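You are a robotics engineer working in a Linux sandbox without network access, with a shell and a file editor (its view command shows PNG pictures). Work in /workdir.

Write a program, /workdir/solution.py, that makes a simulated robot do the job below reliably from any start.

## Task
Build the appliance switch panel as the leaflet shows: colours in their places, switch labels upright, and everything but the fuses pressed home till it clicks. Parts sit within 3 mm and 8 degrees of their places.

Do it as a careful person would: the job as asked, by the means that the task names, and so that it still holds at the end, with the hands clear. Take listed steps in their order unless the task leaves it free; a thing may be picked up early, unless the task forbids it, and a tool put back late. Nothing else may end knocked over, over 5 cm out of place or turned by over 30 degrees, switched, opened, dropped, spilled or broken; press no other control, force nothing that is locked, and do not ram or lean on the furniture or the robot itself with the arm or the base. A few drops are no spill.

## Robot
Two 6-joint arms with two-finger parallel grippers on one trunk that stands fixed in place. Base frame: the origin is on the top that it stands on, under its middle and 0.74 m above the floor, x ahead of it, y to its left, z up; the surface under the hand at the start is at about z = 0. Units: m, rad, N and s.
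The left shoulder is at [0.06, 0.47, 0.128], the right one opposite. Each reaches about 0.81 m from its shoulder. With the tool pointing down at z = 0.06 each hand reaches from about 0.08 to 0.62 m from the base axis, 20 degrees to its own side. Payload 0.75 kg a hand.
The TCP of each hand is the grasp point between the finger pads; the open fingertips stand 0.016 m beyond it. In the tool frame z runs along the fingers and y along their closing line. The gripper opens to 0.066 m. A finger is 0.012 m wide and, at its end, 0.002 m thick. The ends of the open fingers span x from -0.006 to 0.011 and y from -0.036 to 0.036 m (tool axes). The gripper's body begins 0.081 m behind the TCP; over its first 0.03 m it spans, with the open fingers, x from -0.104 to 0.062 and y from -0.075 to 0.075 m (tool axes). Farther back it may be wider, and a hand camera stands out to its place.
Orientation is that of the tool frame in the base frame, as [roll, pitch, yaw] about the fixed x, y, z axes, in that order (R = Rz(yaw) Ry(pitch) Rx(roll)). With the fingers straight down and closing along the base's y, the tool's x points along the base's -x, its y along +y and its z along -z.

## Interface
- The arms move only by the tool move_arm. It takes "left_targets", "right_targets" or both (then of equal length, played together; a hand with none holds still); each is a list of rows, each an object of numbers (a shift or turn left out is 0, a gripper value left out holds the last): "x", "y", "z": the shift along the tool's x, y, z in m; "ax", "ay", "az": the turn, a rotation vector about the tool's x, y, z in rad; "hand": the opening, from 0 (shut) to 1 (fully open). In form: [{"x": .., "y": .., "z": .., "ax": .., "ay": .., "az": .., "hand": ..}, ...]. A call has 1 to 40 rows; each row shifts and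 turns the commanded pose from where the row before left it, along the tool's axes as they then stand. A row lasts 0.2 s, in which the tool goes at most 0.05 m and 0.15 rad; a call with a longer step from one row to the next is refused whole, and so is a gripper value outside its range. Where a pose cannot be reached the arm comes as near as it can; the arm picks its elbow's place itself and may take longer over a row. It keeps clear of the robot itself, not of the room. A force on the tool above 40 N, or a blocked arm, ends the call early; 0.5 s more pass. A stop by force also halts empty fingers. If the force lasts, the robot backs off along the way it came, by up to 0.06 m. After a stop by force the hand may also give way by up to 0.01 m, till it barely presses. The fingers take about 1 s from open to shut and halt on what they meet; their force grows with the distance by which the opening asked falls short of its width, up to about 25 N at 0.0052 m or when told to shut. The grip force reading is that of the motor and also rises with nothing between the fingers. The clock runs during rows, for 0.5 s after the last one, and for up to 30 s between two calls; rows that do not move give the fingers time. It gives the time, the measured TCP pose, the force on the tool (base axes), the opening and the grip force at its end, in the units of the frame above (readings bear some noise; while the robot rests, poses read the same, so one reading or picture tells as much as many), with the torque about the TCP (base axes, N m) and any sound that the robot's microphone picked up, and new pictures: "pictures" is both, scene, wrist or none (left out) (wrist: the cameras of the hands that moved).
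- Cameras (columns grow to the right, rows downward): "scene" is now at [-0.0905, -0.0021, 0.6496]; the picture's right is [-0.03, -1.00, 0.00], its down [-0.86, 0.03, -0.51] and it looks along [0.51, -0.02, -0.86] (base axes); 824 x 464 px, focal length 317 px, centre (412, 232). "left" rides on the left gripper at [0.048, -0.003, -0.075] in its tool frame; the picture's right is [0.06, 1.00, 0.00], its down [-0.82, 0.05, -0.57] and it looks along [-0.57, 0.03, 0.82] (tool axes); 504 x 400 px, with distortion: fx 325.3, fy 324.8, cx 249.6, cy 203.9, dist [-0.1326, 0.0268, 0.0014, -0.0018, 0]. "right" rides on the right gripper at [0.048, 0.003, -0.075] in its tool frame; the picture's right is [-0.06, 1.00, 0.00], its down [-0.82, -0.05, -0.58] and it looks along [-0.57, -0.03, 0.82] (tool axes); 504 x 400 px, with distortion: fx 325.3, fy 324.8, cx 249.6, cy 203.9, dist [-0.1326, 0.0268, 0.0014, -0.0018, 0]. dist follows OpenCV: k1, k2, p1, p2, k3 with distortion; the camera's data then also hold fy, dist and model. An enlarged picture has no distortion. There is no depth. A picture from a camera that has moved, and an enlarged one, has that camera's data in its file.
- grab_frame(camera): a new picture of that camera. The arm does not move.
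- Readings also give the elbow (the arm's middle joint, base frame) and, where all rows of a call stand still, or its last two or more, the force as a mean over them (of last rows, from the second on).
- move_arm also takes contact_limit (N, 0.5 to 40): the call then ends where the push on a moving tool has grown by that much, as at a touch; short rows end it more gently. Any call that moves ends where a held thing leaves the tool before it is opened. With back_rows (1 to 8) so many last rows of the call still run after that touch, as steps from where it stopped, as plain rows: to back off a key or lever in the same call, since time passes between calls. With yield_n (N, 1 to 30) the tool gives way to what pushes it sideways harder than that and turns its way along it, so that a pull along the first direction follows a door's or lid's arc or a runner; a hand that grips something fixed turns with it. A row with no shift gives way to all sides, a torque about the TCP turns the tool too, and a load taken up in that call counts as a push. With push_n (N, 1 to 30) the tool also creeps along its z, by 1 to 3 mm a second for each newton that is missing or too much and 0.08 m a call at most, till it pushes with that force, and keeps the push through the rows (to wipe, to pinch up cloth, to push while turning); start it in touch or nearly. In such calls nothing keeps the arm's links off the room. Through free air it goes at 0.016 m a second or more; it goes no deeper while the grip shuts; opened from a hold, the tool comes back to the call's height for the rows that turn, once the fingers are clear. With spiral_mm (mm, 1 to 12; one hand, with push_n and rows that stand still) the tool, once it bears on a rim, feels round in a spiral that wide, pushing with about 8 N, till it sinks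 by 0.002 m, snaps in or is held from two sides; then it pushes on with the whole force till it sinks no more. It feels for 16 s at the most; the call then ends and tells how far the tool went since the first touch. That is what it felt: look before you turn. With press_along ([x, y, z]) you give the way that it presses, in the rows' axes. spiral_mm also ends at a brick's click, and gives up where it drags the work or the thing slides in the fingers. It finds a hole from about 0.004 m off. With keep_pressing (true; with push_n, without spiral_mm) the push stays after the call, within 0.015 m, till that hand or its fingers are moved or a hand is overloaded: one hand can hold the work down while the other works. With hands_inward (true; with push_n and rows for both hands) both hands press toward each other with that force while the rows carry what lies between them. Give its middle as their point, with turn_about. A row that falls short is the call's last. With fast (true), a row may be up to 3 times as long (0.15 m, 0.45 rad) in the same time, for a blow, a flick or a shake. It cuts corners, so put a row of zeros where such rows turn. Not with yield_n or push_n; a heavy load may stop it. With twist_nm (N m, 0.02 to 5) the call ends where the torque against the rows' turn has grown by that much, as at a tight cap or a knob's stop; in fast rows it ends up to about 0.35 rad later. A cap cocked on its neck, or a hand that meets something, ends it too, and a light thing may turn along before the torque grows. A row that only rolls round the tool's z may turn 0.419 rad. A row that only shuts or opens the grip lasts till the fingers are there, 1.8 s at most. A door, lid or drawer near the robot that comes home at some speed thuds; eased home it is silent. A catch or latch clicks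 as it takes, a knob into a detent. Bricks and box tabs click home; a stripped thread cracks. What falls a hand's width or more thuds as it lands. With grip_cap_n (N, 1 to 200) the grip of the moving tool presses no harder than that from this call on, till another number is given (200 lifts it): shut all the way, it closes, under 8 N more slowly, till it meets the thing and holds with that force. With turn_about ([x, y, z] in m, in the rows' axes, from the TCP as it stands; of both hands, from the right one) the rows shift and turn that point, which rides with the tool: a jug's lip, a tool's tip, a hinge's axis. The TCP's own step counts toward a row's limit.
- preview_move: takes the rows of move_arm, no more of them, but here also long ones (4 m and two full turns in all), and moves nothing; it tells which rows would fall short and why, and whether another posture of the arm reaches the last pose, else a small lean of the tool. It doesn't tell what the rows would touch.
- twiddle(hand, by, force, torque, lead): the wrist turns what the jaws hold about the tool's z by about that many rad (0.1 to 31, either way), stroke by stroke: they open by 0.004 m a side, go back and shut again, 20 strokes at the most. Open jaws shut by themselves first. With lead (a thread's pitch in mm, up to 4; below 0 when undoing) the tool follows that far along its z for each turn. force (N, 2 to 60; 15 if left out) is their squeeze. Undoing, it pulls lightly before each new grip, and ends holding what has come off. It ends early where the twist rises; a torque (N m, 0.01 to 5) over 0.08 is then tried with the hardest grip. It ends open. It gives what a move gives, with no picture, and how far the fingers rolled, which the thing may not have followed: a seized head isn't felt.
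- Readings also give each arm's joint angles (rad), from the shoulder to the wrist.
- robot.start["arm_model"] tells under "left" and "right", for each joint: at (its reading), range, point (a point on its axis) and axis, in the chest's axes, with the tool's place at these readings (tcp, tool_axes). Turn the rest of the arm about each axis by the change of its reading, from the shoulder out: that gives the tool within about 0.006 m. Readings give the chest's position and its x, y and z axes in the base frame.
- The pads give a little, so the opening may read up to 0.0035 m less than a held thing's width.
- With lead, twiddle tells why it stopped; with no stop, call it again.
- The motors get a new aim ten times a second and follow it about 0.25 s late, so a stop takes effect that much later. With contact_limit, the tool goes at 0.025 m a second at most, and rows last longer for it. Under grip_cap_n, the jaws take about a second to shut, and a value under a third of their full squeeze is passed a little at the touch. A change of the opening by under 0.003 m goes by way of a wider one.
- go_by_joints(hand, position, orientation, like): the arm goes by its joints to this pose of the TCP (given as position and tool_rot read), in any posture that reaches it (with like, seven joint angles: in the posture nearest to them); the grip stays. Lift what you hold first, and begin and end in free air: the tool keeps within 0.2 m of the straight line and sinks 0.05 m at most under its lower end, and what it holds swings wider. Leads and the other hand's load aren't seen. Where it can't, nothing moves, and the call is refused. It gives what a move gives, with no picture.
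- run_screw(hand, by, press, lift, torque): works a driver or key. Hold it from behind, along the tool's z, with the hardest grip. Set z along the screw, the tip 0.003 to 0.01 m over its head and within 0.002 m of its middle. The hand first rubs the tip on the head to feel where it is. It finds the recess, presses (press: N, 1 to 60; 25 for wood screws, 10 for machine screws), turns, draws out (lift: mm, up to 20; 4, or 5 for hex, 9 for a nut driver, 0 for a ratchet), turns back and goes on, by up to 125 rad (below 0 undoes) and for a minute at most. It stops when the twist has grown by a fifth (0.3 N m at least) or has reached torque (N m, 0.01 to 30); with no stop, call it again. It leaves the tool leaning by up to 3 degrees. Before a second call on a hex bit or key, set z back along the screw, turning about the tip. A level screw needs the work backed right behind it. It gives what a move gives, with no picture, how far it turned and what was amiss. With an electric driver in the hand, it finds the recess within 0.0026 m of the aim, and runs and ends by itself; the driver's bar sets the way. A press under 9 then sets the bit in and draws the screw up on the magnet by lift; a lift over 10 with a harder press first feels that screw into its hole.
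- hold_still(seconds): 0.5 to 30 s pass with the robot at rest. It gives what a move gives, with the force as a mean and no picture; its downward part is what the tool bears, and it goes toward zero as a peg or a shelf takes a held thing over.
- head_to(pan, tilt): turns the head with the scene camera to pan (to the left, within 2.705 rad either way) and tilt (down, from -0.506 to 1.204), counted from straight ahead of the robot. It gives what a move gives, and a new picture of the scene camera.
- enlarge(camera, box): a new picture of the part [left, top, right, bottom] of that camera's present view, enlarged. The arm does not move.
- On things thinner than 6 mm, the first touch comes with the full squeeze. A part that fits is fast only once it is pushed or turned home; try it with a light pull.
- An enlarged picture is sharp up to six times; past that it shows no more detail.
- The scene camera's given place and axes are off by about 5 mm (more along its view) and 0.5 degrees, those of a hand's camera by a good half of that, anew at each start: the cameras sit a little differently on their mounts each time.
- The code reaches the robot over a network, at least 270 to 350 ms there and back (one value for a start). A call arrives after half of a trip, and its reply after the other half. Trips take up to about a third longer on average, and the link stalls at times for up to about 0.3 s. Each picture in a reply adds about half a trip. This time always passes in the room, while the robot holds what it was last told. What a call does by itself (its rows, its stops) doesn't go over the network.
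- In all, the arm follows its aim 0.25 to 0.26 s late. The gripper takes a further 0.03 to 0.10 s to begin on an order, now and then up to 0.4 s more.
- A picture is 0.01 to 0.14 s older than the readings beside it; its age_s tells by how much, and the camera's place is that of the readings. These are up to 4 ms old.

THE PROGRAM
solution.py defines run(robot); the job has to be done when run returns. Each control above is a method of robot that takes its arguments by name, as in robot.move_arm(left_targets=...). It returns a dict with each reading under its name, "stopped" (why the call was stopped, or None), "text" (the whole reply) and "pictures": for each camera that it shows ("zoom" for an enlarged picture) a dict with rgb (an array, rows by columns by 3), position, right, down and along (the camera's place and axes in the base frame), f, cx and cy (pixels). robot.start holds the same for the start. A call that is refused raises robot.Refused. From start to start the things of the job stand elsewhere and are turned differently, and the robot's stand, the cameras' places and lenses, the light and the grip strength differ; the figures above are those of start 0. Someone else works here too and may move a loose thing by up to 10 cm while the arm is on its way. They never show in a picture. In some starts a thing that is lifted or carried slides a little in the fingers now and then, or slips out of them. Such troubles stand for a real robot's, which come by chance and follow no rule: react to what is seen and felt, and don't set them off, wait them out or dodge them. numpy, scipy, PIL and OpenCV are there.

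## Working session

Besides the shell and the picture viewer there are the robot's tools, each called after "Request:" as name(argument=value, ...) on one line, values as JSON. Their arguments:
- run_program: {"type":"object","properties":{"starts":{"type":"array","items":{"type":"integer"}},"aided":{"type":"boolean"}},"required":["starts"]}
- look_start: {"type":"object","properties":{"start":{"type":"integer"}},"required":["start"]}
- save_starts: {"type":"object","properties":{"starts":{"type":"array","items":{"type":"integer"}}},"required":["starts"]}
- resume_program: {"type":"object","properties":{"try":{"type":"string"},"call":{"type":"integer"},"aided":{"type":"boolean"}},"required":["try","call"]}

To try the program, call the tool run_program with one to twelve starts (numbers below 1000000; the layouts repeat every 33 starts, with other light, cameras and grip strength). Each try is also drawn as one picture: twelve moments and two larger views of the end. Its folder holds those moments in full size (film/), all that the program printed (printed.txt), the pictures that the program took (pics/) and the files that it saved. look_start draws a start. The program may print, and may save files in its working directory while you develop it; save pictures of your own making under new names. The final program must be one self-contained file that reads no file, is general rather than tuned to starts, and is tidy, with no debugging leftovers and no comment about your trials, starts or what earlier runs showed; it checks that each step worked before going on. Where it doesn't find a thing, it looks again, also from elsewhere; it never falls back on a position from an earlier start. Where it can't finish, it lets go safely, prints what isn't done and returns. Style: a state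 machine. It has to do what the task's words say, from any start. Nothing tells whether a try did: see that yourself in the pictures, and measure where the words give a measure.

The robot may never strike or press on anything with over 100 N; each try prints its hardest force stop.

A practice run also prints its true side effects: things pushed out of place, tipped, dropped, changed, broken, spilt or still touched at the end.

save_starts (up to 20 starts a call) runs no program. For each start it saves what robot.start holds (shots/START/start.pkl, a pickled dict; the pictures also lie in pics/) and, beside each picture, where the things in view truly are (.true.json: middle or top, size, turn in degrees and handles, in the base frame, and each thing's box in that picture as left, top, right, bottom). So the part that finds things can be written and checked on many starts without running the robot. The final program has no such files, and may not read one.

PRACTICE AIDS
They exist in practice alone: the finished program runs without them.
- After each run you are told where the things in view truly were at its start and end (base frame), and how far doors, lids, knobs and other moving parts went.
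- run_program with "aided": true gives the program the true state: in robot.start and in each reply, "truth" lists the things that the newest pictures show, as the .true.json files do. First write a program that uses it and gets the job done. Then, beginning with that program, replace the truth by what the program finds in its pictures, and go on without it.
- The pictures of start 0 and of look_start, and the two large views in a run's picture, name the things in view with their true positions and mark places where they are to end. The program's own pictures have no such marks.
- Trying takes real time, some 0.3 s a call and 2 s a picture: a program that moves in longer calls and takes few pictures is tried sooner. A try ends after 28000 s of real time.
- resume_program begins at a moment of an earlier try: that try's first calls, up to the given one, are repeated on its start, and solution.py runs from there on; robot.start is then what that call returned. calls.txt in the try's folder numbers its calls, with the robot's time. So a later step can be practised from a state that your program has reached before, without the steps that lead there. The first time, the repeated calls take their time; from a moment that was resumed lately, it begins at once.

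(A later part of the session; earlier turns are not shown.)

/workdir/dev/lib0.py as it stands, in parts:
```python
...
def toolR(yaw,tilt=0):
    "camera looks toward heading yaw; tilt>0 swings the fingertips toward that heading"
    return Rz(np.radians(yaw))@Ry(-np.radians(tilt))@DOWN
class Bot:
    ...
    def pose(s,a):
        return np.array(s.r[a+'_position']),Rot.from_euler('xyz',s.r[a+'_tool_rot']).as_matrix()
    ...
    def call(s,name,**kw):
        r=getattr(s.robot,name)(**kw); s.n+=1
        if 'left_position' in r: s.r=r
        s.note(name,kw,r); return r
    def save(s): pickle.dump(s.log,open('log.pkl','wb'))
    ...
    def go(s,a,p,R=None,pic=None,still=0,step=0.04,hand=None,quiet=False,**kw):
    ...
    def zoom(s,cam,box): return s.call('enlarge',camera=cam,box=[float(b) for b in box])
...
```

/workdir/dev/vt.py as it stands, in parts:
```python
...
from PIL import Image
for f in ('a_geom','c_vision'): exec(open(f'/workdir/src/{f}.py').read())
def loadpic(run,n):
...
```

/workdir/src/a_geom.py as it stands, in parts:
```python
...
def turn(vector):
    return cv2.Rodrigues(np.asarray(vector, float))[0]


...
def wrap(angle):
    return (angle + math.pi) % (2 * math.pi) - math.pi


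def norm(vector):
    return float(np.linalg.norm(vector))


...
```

View /workdir/dev/m.png

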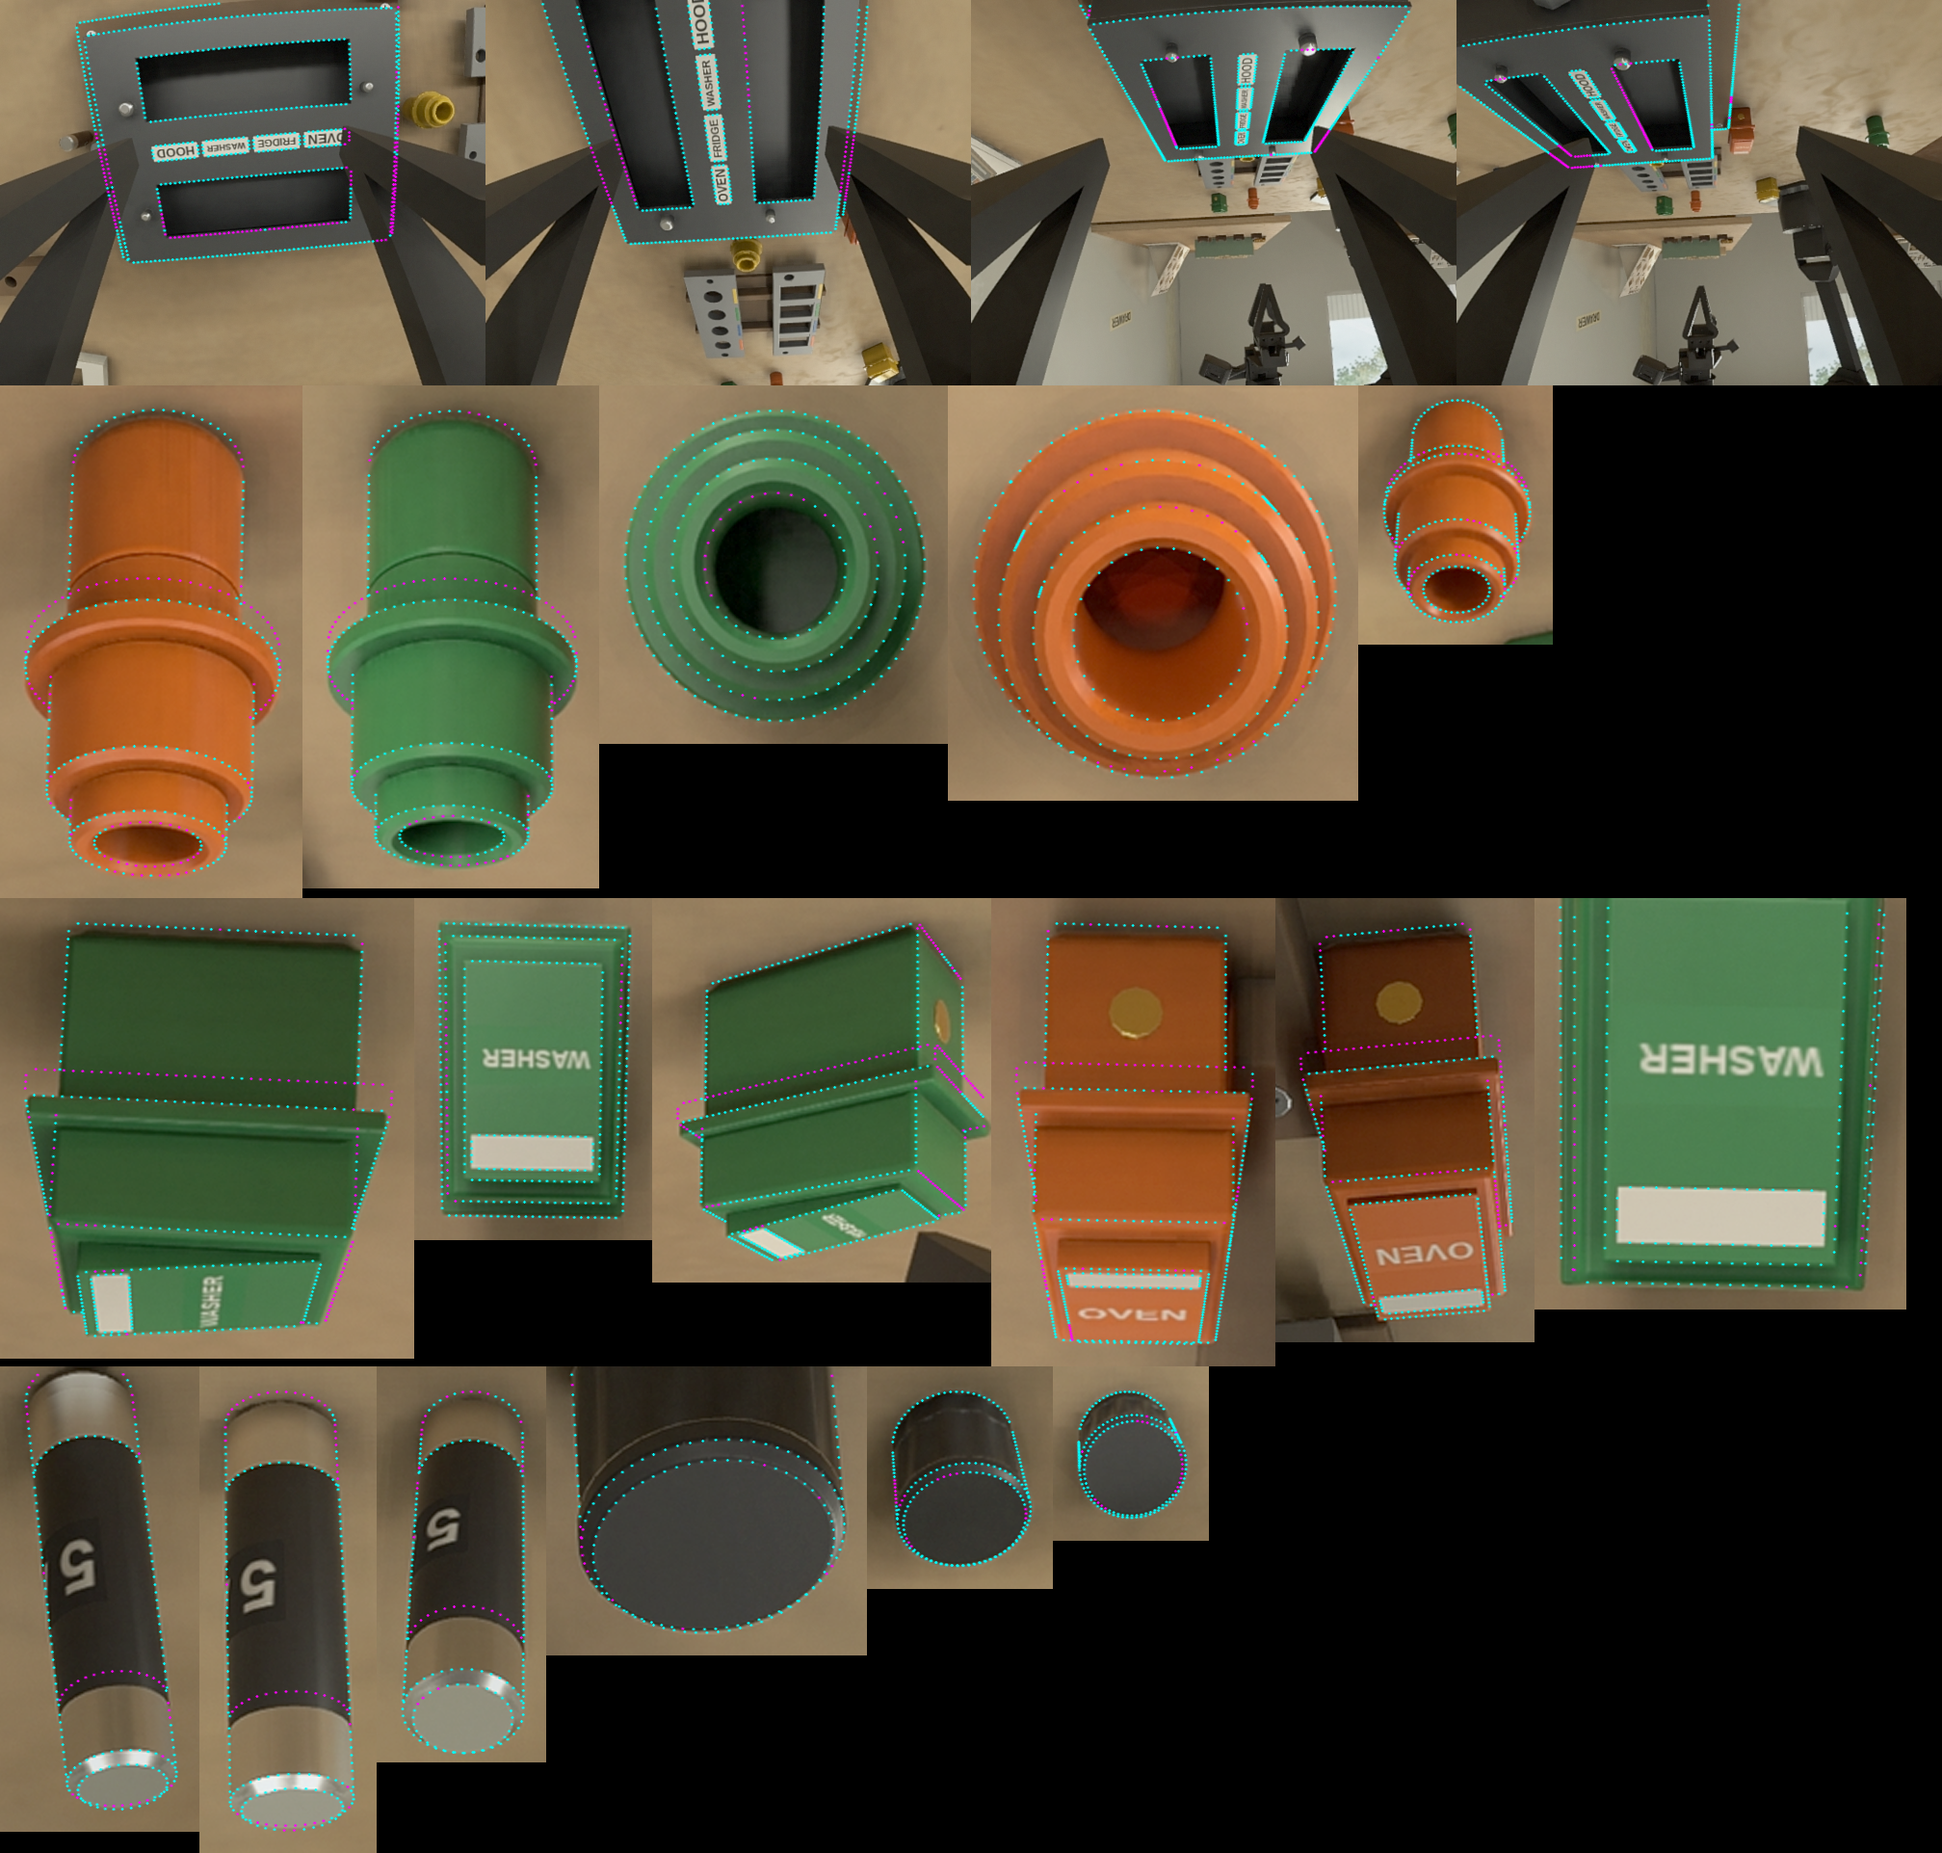

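```bash
cd /workdir; cat > src/b_kin.py <<'E'
# ---------------------------------------------------------------- arm geometry

UPPER, CRANK, FORE, HAND = 0.300, 0.060, 0.300, 0.200
DOWN = np.diag([-1.0, 1.0, -1.0])


def tool_rot(yaw, tilt=0.0):
    """Fingers down with the camera looking toward yaw; tilt swings the fingertips that way."""
    return turn(EZ * yaw) @ turn(-EY * tilt) @ DOWN


def links(shoulder, joints):
    """The tool's frame, and a point and the axis of each of the six joints."""
    frame, points, axes = pose(shoulder), [], []
    steps = ((0, 0, 0), (0, 0, 0), (CRANK, 0, UPPER), (0, 0, FORE), (0, 0, 0), (0, 0, 0))
    for step, axis, angle in zip(steps, (EZ, EY, EY, EZ, EY, EZ), joints):
        frame = frame @ pose(step, turn(axis * angle))
        points.append(frame[:3, 3])
        axes.append(frame[:3, :3] @ axis)
    return frame @ pose(EZ * HAND), np.array(points), np.array(axes)


def jacobian(shoulder, joints, point=None):
    tool, points, axes = links(shoulder, joints)
    point = tool[:3, 3] if point is None else point
    return np.vstack([np.cross(axes, point - points).T, axes.T])


def solve_joints(shoulder, tool, roll=0.0):
    """The elbow-up joints for a tool frame with the last one nearest to roll, or None out of reach."""
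    wrist = tool[:3, 3] - HAND * tool[:3, 2] - shoulder
    upper, span = math.hypot(UPPER, CRANK), norm(wrist)
    if not 0.02 < span < upper + FORE:
        return None
    waist = math.atan2(wrist[1], wrist[0])
    slope = math.atan2(math.hypot(*wrist[:2]), wrist[2])
    lift = slope - math.acos((upper ** 2 + span ** 2 - FORE ** 2) / (2 * upper * span)) - math.atan2(CRANK, UPPER)
    fore = slope + math.acos((FORE ** 2 + span ** 2 - upper ** 2) / (2 * FORE * span))
    rest = (turn(EZ * waist) @ turn(EY * fore)).T @ tool[:3, :3]
    last = math.atan2(rest[2, 1], -rest[2, 0])
    return np.array([waist, lift, fore - lift, math.atan2(rest[1, 2], rest[0, 2]),
                     math.acos(np.clip(rest[2, 2], -1, 1)), roll + wrap(last - roll)])


E
cat > dev/t3.py <<'E'
def run(robot):
    b=Bot(robot)
    for a,sg in(('left',1),('right',-1)):
        o='right' if a=='left' else 'left'
        b.go(o,[0.3,-sg*0.35,0.2],toolR(0),quiet=True)
        b.go(a,[0.25,sg*0.38,0.14],toolR(0,-15),quiet=True,pic='wrist')
        for h in(0.75,0.5,0.3,0.15,0.0):
            r=b.call('move_arm',**{a+'_targets':[{'hand':h},{},{}]},pictures='wrist'); print(h,r[a+'_grip_width'],r[a+'_grip_force'])
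            if h in(0.5,0.15): b.zoom(a,[168,100,336,233])
        r=b.call('move_arm',**{a+'_targets':[{'hand':1},{},{}]})
        b.go(a,[0.3,sg*0.1,0.16],toolR(-sg*90,10),quiet=True)
        P=np.array([0.31,sg*0.02,0.11])
        b.go(a,P,toolR(-sg*90,10),pic='wrist')
        for ax in range(3):
            for k,d in enumerate([1]*6+[-1]*9+[1]*3):
                P=P+np.eye(3)[ax]*d*0.0015*(1+(ax==2))
                b.go(a,P,pic='wrist' if k in(5,14) else None)
        for k,d in enumerate([1,2,3,4,3,2,1,0,-1,-2,-3,-4]):
            b.go(a,P,toolR(-sg*90+d*.7,10),pic='wrist' if k in(3,11) else None)
        for k,d in enumerate([1,2,3,4,3,2,1,0,-1,-2,-3,-4]):
            b.go(a,P,toolR(-sg*90,10+d*.7),pic='wrist' if k in(3,11) else None)
        for y,ti,p in[(-90,25,[.33,.04,.13]),(-45,10,[.3,.05,.14]),(0,0,[.28,.05,.15]),(45,0,[.28,.02,.16]),(90,-10,[.3,0,.16]),(90,-25,[.33,0.0,.14]),(45,0,[.28,.02,.16]),(-45,0,[.3,.05,.14]),(-135,0,[.36,.08,.14]),(-180,0,[.38,.06,.14]),(-90,0,[.33,.15,.2]),(-90,15,[.33,.3,.2]),(-130,15,[.5,.3,.2]),(-50,15,[.15,.25,.2]),(-90,10,[.33,.1,.15])]:
            b.go(a,[p[0],sg*p[1],p[2]],toolR(sg*y,ti),pic='wrist')
        b.go(a,[0.3,sg*0.35,0.2],toolR(0),quiet=True)
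    b.save()
E
cat dev/lib0.py dev/t3.py > solution.py
```

```text
(no output)
```

Request:
run_program(starts=[0,7,12], aided=true)

```text
start 0: the program ran to its end; ended at 288 s after 212 calls; force stops 0; side effects: none; picture: runs/006_start0/film.png
truly, at the start (base frame, m): brown fuse middle [0.559, -0.363, 0.019], turned 42.0 degrees; black fuse middle [0.279, -0.433, 0.019], turned -34.0 degrees; brown fuse middle [0.329, -0.119, 0.019], turned 108.0 degrees; red fuse middle [0.541, -0.427, 0.019], turned 38.0 degrees; fuse yoke middle [0.365, 0.235, 0.018], turned -90.0 degrees; fuse cover middle [0.312, -0.306, 0.007], turned 102.0 degrees; switch yoke middle [0.285, 0.235, 0.018], turned -90.0 degrees; switch cover middle [0.549, -0.241, 0.007], turned 76.0 degrees; orange oven switch middle [0.239, 0.101, 0.02], turned 0.0 degrees; orange fuse barrel middle [0.302, 0.408, 0.021], turned -27.0 degrees; fuse cap middle [0.21, -0.103, 0.01], turned 5.0 degrees; blue fridge switch middle [0.576, 0.217, 0.02], turned 7.0 degrees; blue fuse barrel middle [0.658, 0.31, 0.021], turned -176.0 degrees; fuse cap middle [0.211, -0.407, 0.01], turned -100.0 degrees; green washer switch middle [0.369, 0.443, 0.02], turned -157.0 degrees; green fuse barrel middle [0.082, 0.123, 0.021], turned -157.0 degrees
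truly, at the end (base frame, m): brown fuse middle [0.559, -0.363, 0.019], turned 42.0 degrees; black fuse middle [0.279, -0.433, 0.019], turned -34.0 degrees; brown fuse middle [0.329, -0.119, 0.019], turned 108.0 degrees; red fuse middle [0.541, -0.427, 0.019], turned 38.0 degrees; fuse yoke middle [0.365, 0.235, 0.018], turned -90.0 degrees; fuse cover middle [0.312, -0.306, 0.007], turned 102.0 degrees; switch yoke middle [0.285, 0.235, 0.018], turned -90.0 degrees; switch cover middle [0.549, -0.241, 0.007], turned 76.0 degrees; orange oven switch middle [0.239, 0.101, 0.02], turned 0.0 degrees; orange fuse barrel middle [0.302, 0.408, 0.021], turned -27.0 degrees; fuse cap middle [0.21, -0.103, 0.01], turned 5.0 degrees; blue fridge switch middle [0.576, 0.217, 0.02], turned 7.0 degrees; blue fuse barrel middle [0.658, 0.31, 0.021], turned -176.0 degrees; fuse cap middle [0.211, -0.407, 0.01], turned -100.0 degrees; green washer switch middle [0.369, 0.443, 0.02], turned -157.0 degrees; green fuse barrel middle [0.082, 0.123, 0.021], turned -157.0 degrees
 0.6  -0.11] F [3.2, 6.0, -0.2] 
189 right cmd [ 0.31 -0.02  0.11] err mm [ -0.3  -0.4 -12.8] rot deg [-0.98  0.65 -0.11] F [0.6, 0.2, -2.0] 
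190 right cmd [ 0.31 -0.02  0.11] err mm [ 0.5 -2.  -9.7] rot deg [-0.97  0.48  0.08] F [-0.7, -2.1, -2.5] 
191 right cmd [ 0.31 -0.02  0.11] err mm [ 1.3 -1.9 -6.1] rot deg [-0.5   0.37  0.17] F [-1.3, -3.3, -0.8] 
192 right cmd [ 0.31 -0.02  0.11] err mm [ 1.1 -1.5 -2.8] rot deg [-0.09  0.02  0.11] F [-2.6, -4.1, -1.8] 
193 right cmd [ 0.31 -0.02  0.11] err mm [ 0.9 -2.2 -0.9] rot deg [-0.02 -0.32  0.05] F [-2.5, -3.6, -1.1] 
194 right cmd [ 0.31 -0.02  0.11] err mm [ 0.7 -1.7  2.9] rot deg [ 0.28 -0.26  0.06] F [-1.9, -4.7, -1.1] 
195 right cmd [ 0.31 -0.02  0.11] err mm [ 0.6 -1.5  2.6] rot deg [ 0.18 -0.37  0.05] F [-2.8, -5.5, -1.2] 
196 right cmd [ 0.31 -0.02  0.11] err mm [ 0.4 -1.4  2.8] rot deg [ 0.19 -0.37  0.17] F [-2.3, -5.5, -1.8] 
197 right cmd [ 0.33 -0.04  0.13] err mm [  0.2   0.7 -11.9] rot deg [-1.57  0.61  0.15] F [3.7, 4.2, 0.1] 
198 right cmd [ 0.3  -0.05  0.14] err mm [ 0.8 -1.5  2.6] rot deg [ 0.29 -0.16  0.31] F [-1.3, -5.3, -0.8] 
199 right cmd [ 0.28 -0.05  0.15] err mm [ 1.2 -1.5  3.1] rot deg [ 0.09 -0.52  0.09] F [-2.6, -5.7, -2.6] 
200 right cmd [ 0.28 -0.02  0.16] err mm [ 0.3 -0.8  2.5] rot deg [ 0.35 -0.51  0.33] F [-3.4, -5.8, -2.8] 
201 right cmd [0.3  0.   0.16] err mm [-0.7  1.8 -1.8] rot deg [-0.49 -0.09  0.57] F [1.4, 3.8, 1.3] 
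202 right cmd [ 0.33 -0.    0.14] err mm [  0.8  -1.3 -12.4] rot deg [-1.62  0.71  0.1 ] F [3.5, 5.7, -0.2] 
203 right cmd [ 0.28 -0.02  0.16] err mm [ 1.1 -0.7  2.2] rot deg [ 0.31 -0.15 -0.81] F [-2.1, -6.3, -1.3] 
204 right cmd [ 0.3  -0.05  0.14] err mm [ -0.1   2.8 -10.6] rot deg [-1.28  0.43 -0.5 ] F [3.7, 6.7, -0.2] 
205 right cmd [ 0.36 -0.08  0.14] err mm [-1.5 -0.2 -1.1] rot deg [-0.23  0.07 -0.44] F [-2.2, -3.5, -1.7] 
206 right cmd [ 0.38 -0.06  0.14] err mm [-1.5  0.7  4.9] rot deg [ 0.09 -0.17 -0.11] F [-1.9, -2.7, -0.6] 
207 right cmd [ 0.33 -0.15  0.2 ] err mm [ 1.2  3.3 -7.3] rot deg [-0.69  0.49  0.39] F [3.3, 4.6, -0.7] 
208 right cmd [ 0.33 -0.3   0.2 ] err mm [ 0.6  2.  -0.4] rot deg [-0.1   0.59  0.14] F [3.4, 1.9, 2.1] 
209 right cmd [ 0.5 -0.3  0.2] err mm [-3.6 -0.1  1. ] rot deg [ 0.75  0.01 -0.49] F [-5.7, -2.0, -2.9] 
210 right cmd [ 0.15 -0.25  0.2 ] err mm [0.4 0.9 1.5] rot deg [ 0.32 -0.53  0.06] F [1.3, 2.2, 0.6] 
211 right cmd [ 0.33 -0.1   0.15] err mm [-3.3 -2.6  4.2] rot deg [ 0.2  -0.32 -0.41] F [-2.4, -4.1, -1.4]

start 7: the program ran to its end; ended at 296 s after 212 calls; force stops 0; side effects: none; picture: runs/006_start7/film.png
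truly, at the start (base frame, m): brown fuse middle [0.318, -0.496, 0.019], turned -178.0 degrees; black fuse middle [0.557, -0.298, 0.019], turned 167.0 degrees; brown fuse middle [0.259, -0.385, 0.019], turned -31.0 degrees; red fuse middle [0.392, -0.179, 0.019], turned -90.0 degrees; fuse yoke middle [0.365, 0.235, 0.018], turned -90.0 degrees; fuse cover middle [0.141, -0.047, 0.007], turned -87.0 degrees; switch yoke middle [0.285, 0.235, 0.018], turned -90.0 degrees; switch cover middle [0.09, -0.307, 0.007], turned 58.0 degrees; orange oven switch middle [0.577, 0.234, 0.02], turned -114.0 degrees; orange fuse barrel middle [0.286, 0.448, 0.021], turned 35.0 degrees; fuse cap middle [0.317, -0.123, 0.01], turned 14.0 degrees; blue fridge switch middle [0.49, 0.308, 0.02], turned 60.0 degrees; blue fuse barrel middle [0.113, 0.341, 0.021], turned -159.0 degrees; fuse cap middle [0.257, -0.464, 0.01], turned -3.0 degrees; green washer switch middle [0.227, 0.094, 0.02], turned 69.0 degrees; green fuse barrel middle [0.453, 0.407, 0.021], turned 40.0 degrees
truly, at the end (base frame, m): brown fuse middle [0.318, -0.496, 0.019], turned -178.0 degrees; black fuse middle [0.557, -0.298, 0.019], turned 167.0 degrees; brown fuse middle [0.259, -0.385, 0.019], turned -31.0 degrees; red fuse middle [0.392, -0.179, 0.019], turned -90.0 degrees; fuse yoke middle [0.365, 0.235, 0.018], turned -90.0 degrees; fuse cover middle [0.141, -0.047, 0.007], turned -87.0 degrees; switch yoke middle [0.285, 0.235, 0.018], turned -90.0 degrees; switch cover middle [0.09, -0.307, 0.007], turned 58.0 degrees; orange oven switch middle [0.577, 0.234, 0.02], turned -114.0 degrees; orange fuse barrel middle [0.286, 0.448, 0.021], turned 35.0 degrees; fuse cap middle [0.317, -0.123, 0.01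], turned 14.0 degrees; blue fridge switch middle [0.49, 0.308, 0.02], turned 60.0 degrees; blue fuse barrel middle [0.113, 0.341, 0.021], turned -159.0 degrees; fuse cap middle [0.257, -0.464, 0.01], turned -3.0 degrees; green washer switch middle [0.227, 0.094, 0.02], turned 69.0 degrees; green fuse barrel middle [0.453, 0.407, 0.021], turned 40.0 degrees
.34  0.99  0.03] F [3.0, 6.8, 0.4] 
189 right cmd [ 0.31 -0.02  0.11] err mm [  0.1   0.9 -12.2] rot deg [-0.7   0.76  0.03] F [3.0, 4.1, -0.6] 
190 right cmd [ 0.31 -0.02  0.11] err mm [-0.5 -1.9 -9.6] rot deg [-1.09  0.88  0.04] F [-1.7, -2.4, -2.5] 
191 right cmd [ 0.31 -0.02  0.11] err mm [-0.8 -1.3 -7.8] rot deg [-0.62  0.48  0.08] F [-2.2, -2.4, -2.2] 
192 right cmd [ 0.31 -0.02  0.11] err mm [ 0.1 -1.7 -3.3] rot deg [-0.32  0.37  0.17] F [-1.8, -3.2, -1.2] 
193 right cmd [ 0.31 -0.02  0.11] err mm [ 0.6 -1.6  0.1] rot deg [-0.08  0.03  0.11] F [-2.0, -4.0, -2.8] 
194 right cmd [ 0.31 -0.02  0.11] err mm [ 0.4 -1.6  3.2] rot deg [ 0.28 -0.09  0.2 ] F [-3.3, -5.9, -0.7] 
195 right cmd [ 0.31 -0.02  0.11] err mm [ 0.  -1.5  3.3] rot deg [ 0.29 -0.09  0.2 ] F [-2.3, -6.0, -1.4] 
196 right cmd [ 0.31 -0.02  0.11] err mm [-0.3 -1.1  2.8] rot deg [0.59 0.03 0.22] F [-2.9, -5.6, -1.0] 
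197 right cmd [ 0.33 -0.04  0.13] err mm [ -1.1   0.8 -10.7] rot deg [-1.16  0.71 -0.21] F [3.5, 4.7, -0.7] 
198 right cmd [ 0.3  -0.05  0.14] err mm [-1.  -1.4  3.2] rot deg [ 0.36 -0.08  0.33] F [-2.1, -4.8, -1.6] 
199 right cmd [ 0.28 -0.05  0.15] err mm [ 1.1 -2.4  2.9] rot deg [ 0.32 -0.52 -0.02] F [-2.6, -5.2, -3.0] 
200 right cmd [ 0.28 -0.02  0.16] err mm [ 0.1 -0.4  3. ] rot deg [ 0.11 -0.27  0.1 ] F [-3.0, -7.3, -3.0] 
201 right cmd [0.3  0.   0.16] err mm [-0.5  1.6 -2.5] rot deg [-0.37  0.09  0.6 ] F [2.1, 4.2, 1.7] 
202 right cmd [ 0.33 -0.    0.14] err mm [  0.7  -0.3 -13. ] rot deg [-1.68  0.77 -0.05] F [3.6, 5.8, -0.2] 
203 right cmd [ 0.28 -0.02  0.16] err mm [-1.4 -1.2  3. ] rot deg [ 0.27  0.14 -0.58] F [-4.2, -7.0, -2.2] 
204 right cmd [ 0.3  -0.05  0.14] err mm [ -0.5   1.4 -11. ] rot deg [-1.08  0.79 -0.16] F [3.3, 6.4, 0.8] 
205 right cmd [ 0.36 -0.08  0.14] err mm [-1.9  0.1  2.6] rot deg [ 0.19  0.06 -0.32] F [-4.6, -4.1, -1.2] 
206 right cmd [ 0.38 -0.06  0.14] err mm [-1.3 -0.4  3.3] rot deg [ 0.21 -0.   -0.52] F [-4.4, -6.3, -2.9] 
207 right cmd [ 0.33 -0.15  0.2 ] err mm [ 0.4  3.6 -7.4] rot deg [-0.4   0.61  0.5 ] F [3.1, 5.2, -0.1] 
208 right cmd [ 0.33 -0.3   0.2 ] err mm [ 1.3  4.  -3.9] rot deg [-0.1   0.75  0.19] F [4.2, 0.7, 0.4] 
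209 right cmd [ 0.5 -0.3  0.2] err mm [-4.3  1.5  1. ] rot deg [ 0.65  0.5  -0.43] F [-6.5, -1.8, -2.5] 
210 right cmd [ 0.15 -0.25  0.2 ] err mm [2.4 3.6 1. ] rot deg [ 0.36 -0.04  0.16] F [1.0, 3.6, 1.1] 
211 right cmd [ 0.33 -0.1   0.15] err mm [-4.4 -2.8  4.4] rot deg [ 0.31 -0.43 -0.37] F [-2.9, -4.6, -1.2]

start 12: the program ran to its end; ended at 298 s after 212 calls; force stops 0; side effects: none; picture: runs/006_start12/film.png
truly, at the start (base frame, m): brown fuse middle [0.525, -0.164, 0.019], turned -58.0 degrees; black fuse middle [0.491, 0.009, 0.019], turned 4.0 degrees; brown fuse middle [0.311, -0.282, 0.019], turned 118.0 degrees; red fuse middle [0.216, -0.035, 0.019], turned -46.0 degrees; fuse yoke middle [0.365, 0.235, 0.018], turned -90.0 degrees; fuse cover middle [0.634, -0.313, 0.007], turned 80.0 degrees; switch yoke middle [0.285, 0.235, 0.018], turned -90.0 degrees; switch cover middle [0.137, -0.281, 0.007], turned -67.0 degrees; orange oven switch middle [0.488, 0.084, 0.02], turned -91.0 degrees; orange fuse barrel middle [0.453, 0.313, 0.021], turned 43.0 degrees; fuse cap middle [0.324, -0.122, 0.01], turned 92.0 degrees; blue fridge switch middle [0.292, 0.378, 0.02], turned 97.0 degrees; blue fuse barrel middle [0.452, 0.448, 0.021], turned 81.0 degrees; fuse cap middle [0.365, -0.187, 0.01], turned -174.0 degrees; green washer switch middle [0.39, 0.429, 0.02], turned 29.0 degrees; green fuse barrel middle [0.071, 0.229, 0.021], turned 179.0 degrees
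truly, at the end (base frame, m): brown fuse middle [0.525, -0.164, 0.019], turned -58.0 degrees; black fuse middle [0.491, 0.009, 0.019], turned 4.0 degrees; brown fuse middle [0.311, -0.282, 0.019], turned 118.0 degrees; red fuse middle [0.216, -0.035, 0.019], turned -46.0 degrees; fuse yoke middle [0.365, 0.235, 0.018], turned -90.0 degrees; fuse cover middle [0.634, -0.313, 0.007], turned 80.0 degrees; switch yoke middle [0.285, 0.235, 0.018], turned -90.0 degrees; switch cover middle [0.137, -0.281, 0.007], turned -67.0 degrees; orange oven switch middle [0.488, 0.084, 0.02], turned -91.0 degrees; orange fuse barrel middle [0.453, 0.313, 0.021], turned 43.0 degrees; fuse cap middle [0.324, -0.122, 0.01], turned 92.0 degrees; blue fridge switch middle [0.292, 0.378, 0.02], turned 97.0 degrees; fuse cap middle [0.365, -0.187, 0.01], turned -174.0 degrees; green washer switch middle [0.39, 0.429, 0.02], turned 29.0 degrees; green fuse barrel middle [0.071, 0.229, 0.021], turned 179.0 degrees; fuse cap middle [0.534, -0.264, 0.01], turned -148.0 degrees
-1.68  0.77 -0.14] F [4.5, 5.2, -0.3] 
189 right cmd [ 0.31 -0.02  0.11] err mm [ -1.   -0.9 -12.4] rot deg [-1.21  0.88 -0.12] F [0.1, -0.3, -3.6] 
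190 right cmd [ 0.31 -0.02  0.11] err mm [  0.   -1.9 -10.1] rot deg [-0.97  0.49 -0.15] F [-0.6, -1.7, -1.2] 
191 right cmd [ 0.31 -0.02  0.11] err mm [ 0.7 -1.5 -6.2] rot deg [-0.5   0.37 -0.12] F [-1.1, -2.9, -2.1] 
192 right cmd [ 0.31 -0.02  0.11] err mm [ 0.8 -1.5 -3.1] rot deg [-0.2   0.09 -0.11] F [-2.0, -3.9, -1.4] 
193 right cmd [ 0.31 -0.02  0.11] err mm [ 0.4 -1.5  1.7] rot deg [ 0.21  0.2  -0.04] F [-2.5, -5.2, -1.1] 
194 right cmd [ 0.31 -0.02  0.11] err mm [ 0.1 -1.2  3.6] rot deg [0.62 0.02 0.11] F [-3.1, -5.1, -1.6] 
195 right cmd [ 0.31 -0.02  0.11] err mm [-0.2 -1.7  3.2] rot deg [ 0.47 -0.09  0.2 ] F [-3.0, -5.1, -1.9] 
196 right cmd [ 0.31 -0.02  0.11] err mm [ 0.  -1.3  2.6] rot deg [ 0.59 -0.09  0.21] F [-2.8, -4.9, -1.2] 
197 right cmd [ 0.33 -0.04  0.13] err mm [ -0.8   0.8 -12.3] rot deg [-1.51  0.72 -0.09] F [3.7, 4.9, 0.3] 
198 right cmd [ 0.3  -0.05  0.14] err mm [-1.  -1.1  3.6] rot deg [0.2  0.08 0.22] F [-2.7, -4.3, -1.2] 
199 right cmd [ 0.28 -0.05  0.15] err mm [ 0.  -1.2  4.1] rot deg [ 0.44 -0.29  0.09] F [-3.4, -5.0, -1.8] 
200 right cmd [ 0.28 -0.02  0.16] err mm [ 0.5 -1.2  3.2] rot deg [ 0.31 -0.15  0.1 ] F [-1.7, -4.2, -0.7] 
201 right cmd [0.3  0.   0.16] err mm [-0.5  0.8 -3.2] rot deg [-0.72  0.02  0.3 ] F [2.2, 4.5, 1.2] 
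202 right cmd [ 0.33 -0.    0.14] err mm [  0.    0.8 -14.6] rot deg [-1.79  0.82 -0.02] F [4.0, 5.7, 0.2] 
203 right cmd [ 0.28 -0.02  0.16] err mm [-0.2 -1.3  3.4] rot deg [ 0.51 -0.11 -0.7 ] F [-2.6, -6.4, -2.1] 
204 right cmd [ 0.3  -0.05  0.14] err mm [ -1.8   1.8 -11.8] rot deg [-1.4   0.71 -0.5 ] F [3.1, 7.6, 0.9] 
205 right cmd [ 0.36 -0.08  0.14] err mm [-1.9  0.6  1.9] rot deg [ 0.02 -0.02 -0.49] F [-3.1, -4.8, -1.6] 
206 right cmd [ 0.38 -0.06  0.14] err mm [-2.2  0.5  3.9] rot deg [ 0.32 -0.12 -0.29] F [-1.1, -0.8, 1.1] 
207 right cmd [ 0.33 -0.15  0.2 ] err mm [ 0.4  3.1 -8.9] rot deg [-0.69  0.89  0.21] F [3.7, 3.9, 0.9] 
208 right cmd [ 0.33 -0.3   0.2 ] err mm [ 1.7  4.1 -4. ] rot deg [-0.39  0.86  0.1 ] F [4.9, 1.2, 1.2] 
209 right cmd [ 0.5 -0.3  0.2] err mm [-1.8  2.4  2.2] rot deg [ 0.65  0.14 -0.62] F [-6.2, -2.5, -1.7] 
210 right cmd [ 0.15 -0.25  0.2 ] err mm [1.  1.9 0.2] rot deg [ 0.15 -0.01 -0.1 ] F [1.3, 3.8, 1.5] 
211 right cmd [ 0.33 -0.1   0.15] err mm [-3.5 -1.6  4.8] rot deg [ 0.37 -0.09 -0.43] F [-2.6, -3.8, -1.5]
```

```bash
cd /workdir; ls runs
```

```text
002_start1
003_start0
004_start0
005_start0
006_start0
006_start12
006_start7
```

```bash
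cd /workdir
sed -i "s/for f in ('a_geom','c_vision')/for f in ('a_geom','b_kin','c_vision')/" dev/vt.py; cat >> dev/vt.py <<'E'
SH={'left':np.array([.06,.47,.128]),'right':np.array([.06,-.47,.128])}
def loadlog(run): return pickle.load(open(glob.glob(f'/workdir/runs/{run}*/log.pkl')[0],'rb'))
def rpose(d,a): return pose(d[a+'_position'],Rotation.from_euler('xyz',d[a+'_tool_rot']).as_matrix())
def rjoints(d,a): return np.array(d[a+'_joint angles'])[[0,1,3,4,5,6]]*([-1,1,1,-1,1,-1] if a=='left' else 1)
np.set_printoptions(linewidth=200,suppress=True,precision=3)
E
cat > dev/a1.py <<'E'
exec(open('/workdir/dev/vt.py').read())
L=loadlog('006_start0'); a='left'
prev=None
for d in L[:92]:
    if d['call']!='move_arm' or a+'_targets' not in d['kw']: continue
    T=rpose(d,a); qr=rjoints(d,a); q=solve_joints(SH[a],T,qr[5]); qc=solve_joints(SH[a],pose(*d['cmd'][a]),qr[5])
    if prev is not None and d['n']>10 and (d['n']<50 or d['n']>65): print(d['n'],'dcmd',((qc-prev[0])*1e3).round(0).astype(int),'dq',((q-prev[1])*1e3).round(0).astype(int),'q-qc',((q-qc)*1e3).round(0).astype(int),'ik-read',np.abs((q-qr)*1e3).max().round(1),d[a+'_contact_force'])
    prev=(qc,q)
E
python3 dev/a1.py; head -12 runs/006_start0/printed.txt | cut -c1-60; ls runs/006_start0/pics | grep png | head -14 | tr '\n' ' '
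```

```text
11 dcmd [-593  475 -634  -16 -228  985] dq [-600  449 -618   -2 -218  968] q-qc [  6 -18  16   3   6  -2] ik-read 3.6 [-3.7, 4.1, -0.4]
12 dcmd [ -79  280 -258   11  -30  -80] dq [ -81  280 -254   12  -33  -73] q-qc [  4 -19  20   4   3   5] ik-read 1.8 [-3.1, 5.1, -0.7]
13 dcmd [ 3  3 -5  0  2  3] dq [ -1   8 -14   0   0   1] q-qc [  1 -14  11   4   1   3] ik-read 2.8 [-3.0, 6.7, -1.5]
14 dcmd [ 3  3 -5  0  2  3] dq [ 0  5 -7  0  3  0] q-qc [ -2 -12   8   4   2   0] ik-read 1.3 [-4.4, 5.3, -1.4]
15 dcmd [ 3  3 -5  0  2  3] dq [ 2  1 -1  0  0  0] q-qc [ -2 -13  12   5  -1  -2] ik-read 1.7 [-4.0, 6.4, -1.0]
16 dcmd [ 3  3 -5  0  2  3] dq [ 4  2 -2  2 -1  3] q-qc [ -1 -14  14   6  -4  -2] ik-read 4.0 [-3.7, 5.8, -1.3]
17 dcmd [ 3  3 -5  0  2  3] dq [ 2  4 -8  0  5  1] q-qc [ -2 -13  10   7  -2  -3] ik-read 2.9 [-4.5, 6.2, -1.7]
18 dcmd [ 3  3 -5  0  2  3] dq [ 0  2 -3  0  1  0] q-qc [ -5 -14  12   7  -3  -5] ik-read 2.8 [-3.7, 5.7, -1.7]
19 dcmd [-3 -3  5  0 -2 -3] dq [ 1  1 -2  0  1  1] q-qc [ -1 -10   6   6   0  -2] ik-read 2.9 [-4.1, 6.7, -1.3]
20 dcmd [-3 -3  5  0 -2 -3] dq [ 0  0  0 -1 -1  0] q-qc [ 2 -7  0  6  2  1] ik-read 2.9 [-1.5, 2.3, -0.1]
21 dcmd [-3 -3  5  0 -2 -3] dq [-3  1 -1 -1  0 -1] q-qc [ 1 -4 -5  5  4  2] ik-read 2.3 [0.4, -0.4, 1.4]
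22 dcmd [-3 -3  5  0 -2 -3] dq [-2  1 -1  1  1 -2] q-qc [  2   0 -11   6   8   3] ik-read 1.2 [1.4, -1.1, 2.1]
23 dcmd [-3 -3  5  0 -2 -3] dq [-2 -1  4 -1 -3 -2] q-qc [  2   2 -11   4   7   4] ik-read 2.9 [1.9, -3.4, 2.2]
24 dcmd [-3 -3  5  0 -2 -3] dq [-3  1  4  1 -1 -2] q-qc [  3   5 -12   4   8   4] ik-read 1.8 [2.2, -2.9, 1.3]
25 dcmd [-3 -3  5  0 -2 -3] dq [-5  0  5  0 -2 -4] q-qc [  1   8 -11   4   8   3] ik-read 2.1 [2.4, -3.0, 1.9]
26 dcmd [-3 -3  5  0 -2 -3] dq [-3  0  2  1 -2 -3] q-qc [  0  11 -13   5   8   2] ik-read 1.9 [2.8, -4.1, 1.2]
27 dcmd [-3 -3  4  0 -2 -3] dq [0 1 2 0 1 0] q-qc [  2  14 -16   4  11   5] ik-read 1.9 [2.6, -4.2, 0.5]
28 dcmd [ 3  3 -4  0  2  3] dq [ 0 -1  2  0 -1  0] q-qc [ 0 10 -9  4  7  2] ik-read 2.0 [1.5, -2.6, 0.2]
29 dcmd [ 3  3 -5  0  2  3] dq [0 0 1 0 0 0] q-qc [-3  7 -4  5  5 -1] ik-read 1.5 [0.1, -1.3, -0.3]
30 dcmd [ 3  3 -5  0  2  3] dq [ 1 -1  2  2 -1 -1] q-qc [-5  4  2  7  2 -4] ik-read 2.2 [-2.8, 4.0, -2.0]
31 dcmd [ 2 -5  8  0 -3  2] dq [ 1  0 -1  0  1  1] q-qc [-5  8 -6  7  6 -5] ik-read 3.3 [-0.4, 0.9, -0.3]
32 dcmd [ 2 -5  8  0 -3  2] dq [ 2  1  5 -1 -2  3] q-qc [-4 13 -9  6  7 -4] ik-read 2.9 [3.1, -5.4, 1.2]
33 dcmd [ 2 -5  7  0 -3  2] dq [2 0 5 1 0 2] q-qc [ -4  18 -11   7   9  -4] ik-read 1.3 [3.5, -6.5, 0.8]
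34 dcmd [ 2 -5  7  0 -3  2] dq [ 2 -2  8  0 -6  2] q-qc [ -4  21 -11   7   6  -4] ik-read 3.7 [3.2, -6.2, 1.3]
35 dcmd [ 2 -5  7  0 -3  2] dq [ 2  0  5  0 -1  0] q-qc [ -4  25 -14   7   8  -6] ik-read 3.2 [3.7, -5.3, 0.5]
36 dcmd [ 2 -4  7  0 -3  2] dq [ 3  1  9  1 -4  3] q-qc [ -3  31 -12   8   7  -4] ik-read 2.6 [3.8, -6.9, 0.3]
37 dcmd [-2  4 -7  0  3 -2] dq [ 0  0  1 -1  0  1] q-qc [-1 26 -4  7  5 -2] ik-read 1.8 [1.8, -4.3, -0.1]
38 dcmd [-2  5 -7  0  3 -2] dq [ 0 -1  2  0 -2  0] q-qc [ 1 20  5  7  0  0] ik-read 2.4 [-0.3, 1.2, -2.4]
39 dcmd [-2  5 -7  0  3 -2] dq [ 0 -1 -4  0  2  0] q-qc [ 3 14  9  6 -1  2] ik-read 3.3 [-1.5, 2.6, -2.3]
40 dcmd [-2  5 -7  0  3 -2] dq [ -1   1 -10   0   4   0] q-qc [ 3 11  6  6  0  4] ik-read 1.5 [-1.0, 3.5, -1.7]
41 dcmd [-2  5 -8  0  3 -2] dq [-1 -1 -6  0  1 -2] q-qc [ 3  5  8  6 -2  4] ik-read 1.5 [-2.0, 3.6, -2.4]
42 dcmd [-2  5 -8  0  3 -2] dq [ -2   0 -10   0   5  -3] q-qc [3 1 6 5 0 3] ik-read 2.3 [-2.7, 4.5, -1.3]
43 dcmd [-2  5 -8  0  3 -2] dq [-4  0 -9  1  6 -3] q-qc [ 0 -4  4  6  3  2] ik-read 1.6 [-4.4, 5.5, -2.1]
44 dcmd [-2  5 -8  0  3 -2] dq [-1  1 -6  0  1 -1] q-qc [ 1 -8  6  5  1  3] ik-read 1.1 [-3.9, 6.7, -1.0]
45 dcmd [-2  5 -8  0  3 -2] dq [-2  1 -4  0 -1 -2] q-qc [  1 -12   9   5  -3   2] ik-read 4.0 [-3.5, 6.5, -0.5]
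46 dcmd [ 2 -5  8  0 -3  2] dq [ 0  1 -1  0  1  0] q-qc [-1 -6  0  6  1  0] ik-read 2.9 [-1.9, 4.0, -0.5]
47 dcmd [ 2 -5  8  0 -3  2] dq [ 0  1 -1  1  1  0] q-qc [-3 -1 -8  7  5 -2] ik-read 2.6 [0.2, -2.2, 1.7]
48 dcmd [ 2 -5  8  0 -3  2] dq [ 1  1  2 -2  0  2] q-qc [ -3   4 -14   5   8  -2] ik-read 2.0 [2.4, -3.4, 1.4]
49 dcmd [ 0 -2 -7  0  9 -1] dq [0 0 1 0 2 0] q-qc [-3  7 -7  5  1 -1] ik-read 1.5 [0.2, -1.1, 0.2]
66 dcmd [ 0 -2 -7  0  9 -1] dq [ 0  1 -5  1  8 -1] q-qc [-3  3  5  6  0 -2] ik-read 2.8 [-2.7, 4.8, -1.6]
67 dcmd [ -1  -1   1   2  -2 -13] dq [ 1 -1  2 -3  1 -2] q-qc [-1  3  6  1  3  9] ik-read 3.9 [-2.7, 4.3, -2.0]
68 dcmd [ -1  -1   1   2  -2 -13] dq [ -1   1  -5   7  -1 -23] q-qc [-1  5  0  6  4  0] ik-read 2.8 [0.2, 0.4, 0.2]
69 dcmd [ -1  -1   1   2  -2 -13] dq [  0   0   0   0  -3 -15] q-qc [ 0  5 -1  4  3 -2] ik-read 3.1 [-0.2, -0.5, 0.3]
70 dcmd [ -1  -1   1   2  -2 -13] dq [-1  0  0 -1 -1 -5] q-qc [ 0  6 -2  1  4  6] ik-read 3.3 [0.0, -0.4, 0.5]
71 dcmd [ 1  1 -1 -2  2 13] dq [ 0 -1  1  2 -3  1] q-qc [-1  4  0  5  0 -6] ik-read 2.0 [1.0, -3.1, 1.4]
72 dcmd [ 1  1 -1 -2  2 13] dq [ 1  1 -1 -7  1 19] q-qc [-1  4  0  0 -1  0] ik-read 1.4 [-0.4, 1.5, -2.0]
73 dcmd [ 1  1 -1 -2  2 13] dq [ 0  0 -1  3  2  6] q-qc [-1  4  0  5 -1 -8] ik-read 1.9 [-0.4, 0.4, -0.5]
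74 dcmd [ 1  1 -1 -2  2 13] dq [ 1 -1  1 -2  7 16] q-qc [-2  2  3  5  5 -5] ik-read 2.5 [-3.0, 5.0, -1.2]
75 dcmd [ 1  1 -1 -2  2 13] dq [ 0  1 -2  0  1  9] q-qc [ -2   2   2   7   4 -10] ik-read 1.7 [-0.7, 1.2, -1.2]
76 dcmd [ 1  1 -1 -2  2 13] dq [ 1  0  0 -6 -1 18] q-qc [-2  1  3  3  2 -5] ik-read 3.2 [-2.3, 4.0, -1.2]
77 dcmd [ 1  1 -1 -2  2 13] dq [ 1  1 -2 -1  1 12] q-qc [-2  1  2  4  1 -6] ik-read 2.3 [0.1, -0.2, 0.2]
78 dcmd [ 1  1 -1 -2  2 13] dq [ 0 -1  1  3  1 12] q-qc [-3 -1  5  9  0 -8] ik-read 3.5 [-3.5, 4.3, -1.2]
79 dcmd [  0 -10  19   0 -23 -48] dq [  1   1   6  -7 -20 -34] q-qc [-2 10 -7  2  3  7] ik-read 2.9 [2.1, -5.3, 1.4]
80 dcmd [  3  -7  13  -8 -16   6] dq [  2   0   9  -3 -13  -1] q-qc [ -3  17 -11   7   6  -1] ik-read 3.0 [3.0, -5.3, 1.3]
81 dcmd [  3  -7  13  -8 -16   6] dq [  1  -1  18  -8 -20   6] q-qc [-4 22 -6  7  1 -1] ik-read 3.9 [4.1, -5.6, 0.2]
82 dcmd [  3  -7  13  -8 -16   6] dq [ 3  0  0 -8 -1  4] q-qc [ -4  29 -18   8  16  -4] ik-read 2.5 [2.4, -3.8, 0.7]
83 dcmd [ -3   7 -13   8  16  -6] dq [ 1  0  0 -1 -3  2] q-qc [ 0 22 -5 -1 -3  4] ik-read 2.5 [4.1, -6.0, 1.0]
84 dcmd [ -3   7 -13   8  16  -6] dq [ 0 -1 -3  5 20  0] q-qc [ 3 15  5 -4  1 10] ik-read 2.0 [-2.1, 3.3, -0.7]
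85 dcmd [ -3   7 -13   8  16  -6] dq [ -3   0  -6  11   8 -16] q-qc [ 3  8 12 -1 -7  0] ik-read 1.2 [-1.1, 3.7, -2.2]
86 dcmd [ -3   7 -13   8  16  -6] dq [ -2   0 -20   5  26  -4] q-qc [ 3  1  5 -3  3  2] ik-read 1.5 [-2.4, 4.8, -1.7]
87 dcmd [ -3   7 -13   8  16  -6] dq [ -5  -1 -12  13  14  -9] q-qc [ 2 -7  6  2  1 -2] ik-read 3.4 [-3.3, 6.2, -1.7]
88 dcmd [ -3   7 -13   7  16  -5] dq [ -2   4 -12   4  14  -4] q-qc [  2 -10   7  -1  -1   0] ik-read 2.4 [-4.1, 6.5, -1.4]
89 dcmd [ -3   7 -13   7  16  -5] dq [ -2   7 -13   6  15  -3] q-qc [  2 -11   8  -2  -2   2] ik-read 2.4 [-3.8, 6.2, -1.5]
90 dcmd [ -3   8 -14   7  16  -5] dq [ -2   8 -15   8  19  -5] q-qc [  3 -10   7  -1   1   2] ik-read 1.7 [-3.6, 6.9, -1.2]
91 dcmd [ 132 -189  293 -256 -323  258] dq [ 122 -155  282 -239 -321  240] q-qc [ -7  24  -4  16   2 -16] ik-read 3.6 [4.6, -4.3, 0.3]
0.75 0.0501 0.0
0.5 0.0329 0.0
0.3 0.0198 0.0
0.15 0.0101 0.0
0.0 0.0002 19.9
12 left cmd [0.31 0.02 0.11] err mm [-0.4  6.1  3. ] rot deg
13 left cmd [0.3115 0.02   0.11  ] err mm [-0.6  2.9  3.4] r
14 left cmd [0.313 0.02  0.11 ] err mm [-1.4  1.8  3.3] rot 
15 left cmd [0.3145 0.02   0.11  ] err mm [-1.7  2.1  2.9] r
16 left cmd [0.316 0.02  0.11 ] err mm [-0.9  2.4  2.8] rot 
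17 left cmd [0.3175 0.02   0.11  ] err mm [-1.1  1.8  3.4] r
18 left cmd [0.319 0.02  0.11 ] err mm [-2.2  1.4  3.2] rot 
000_left.png 000_right.png 000_scene.png 002_left.png 003_left.png 005_left.png 006_zoom.png 007_left.png 008_left.png 010_zoom.png 011_left.png 015_left.png 022_left.png 033_left.png 
```

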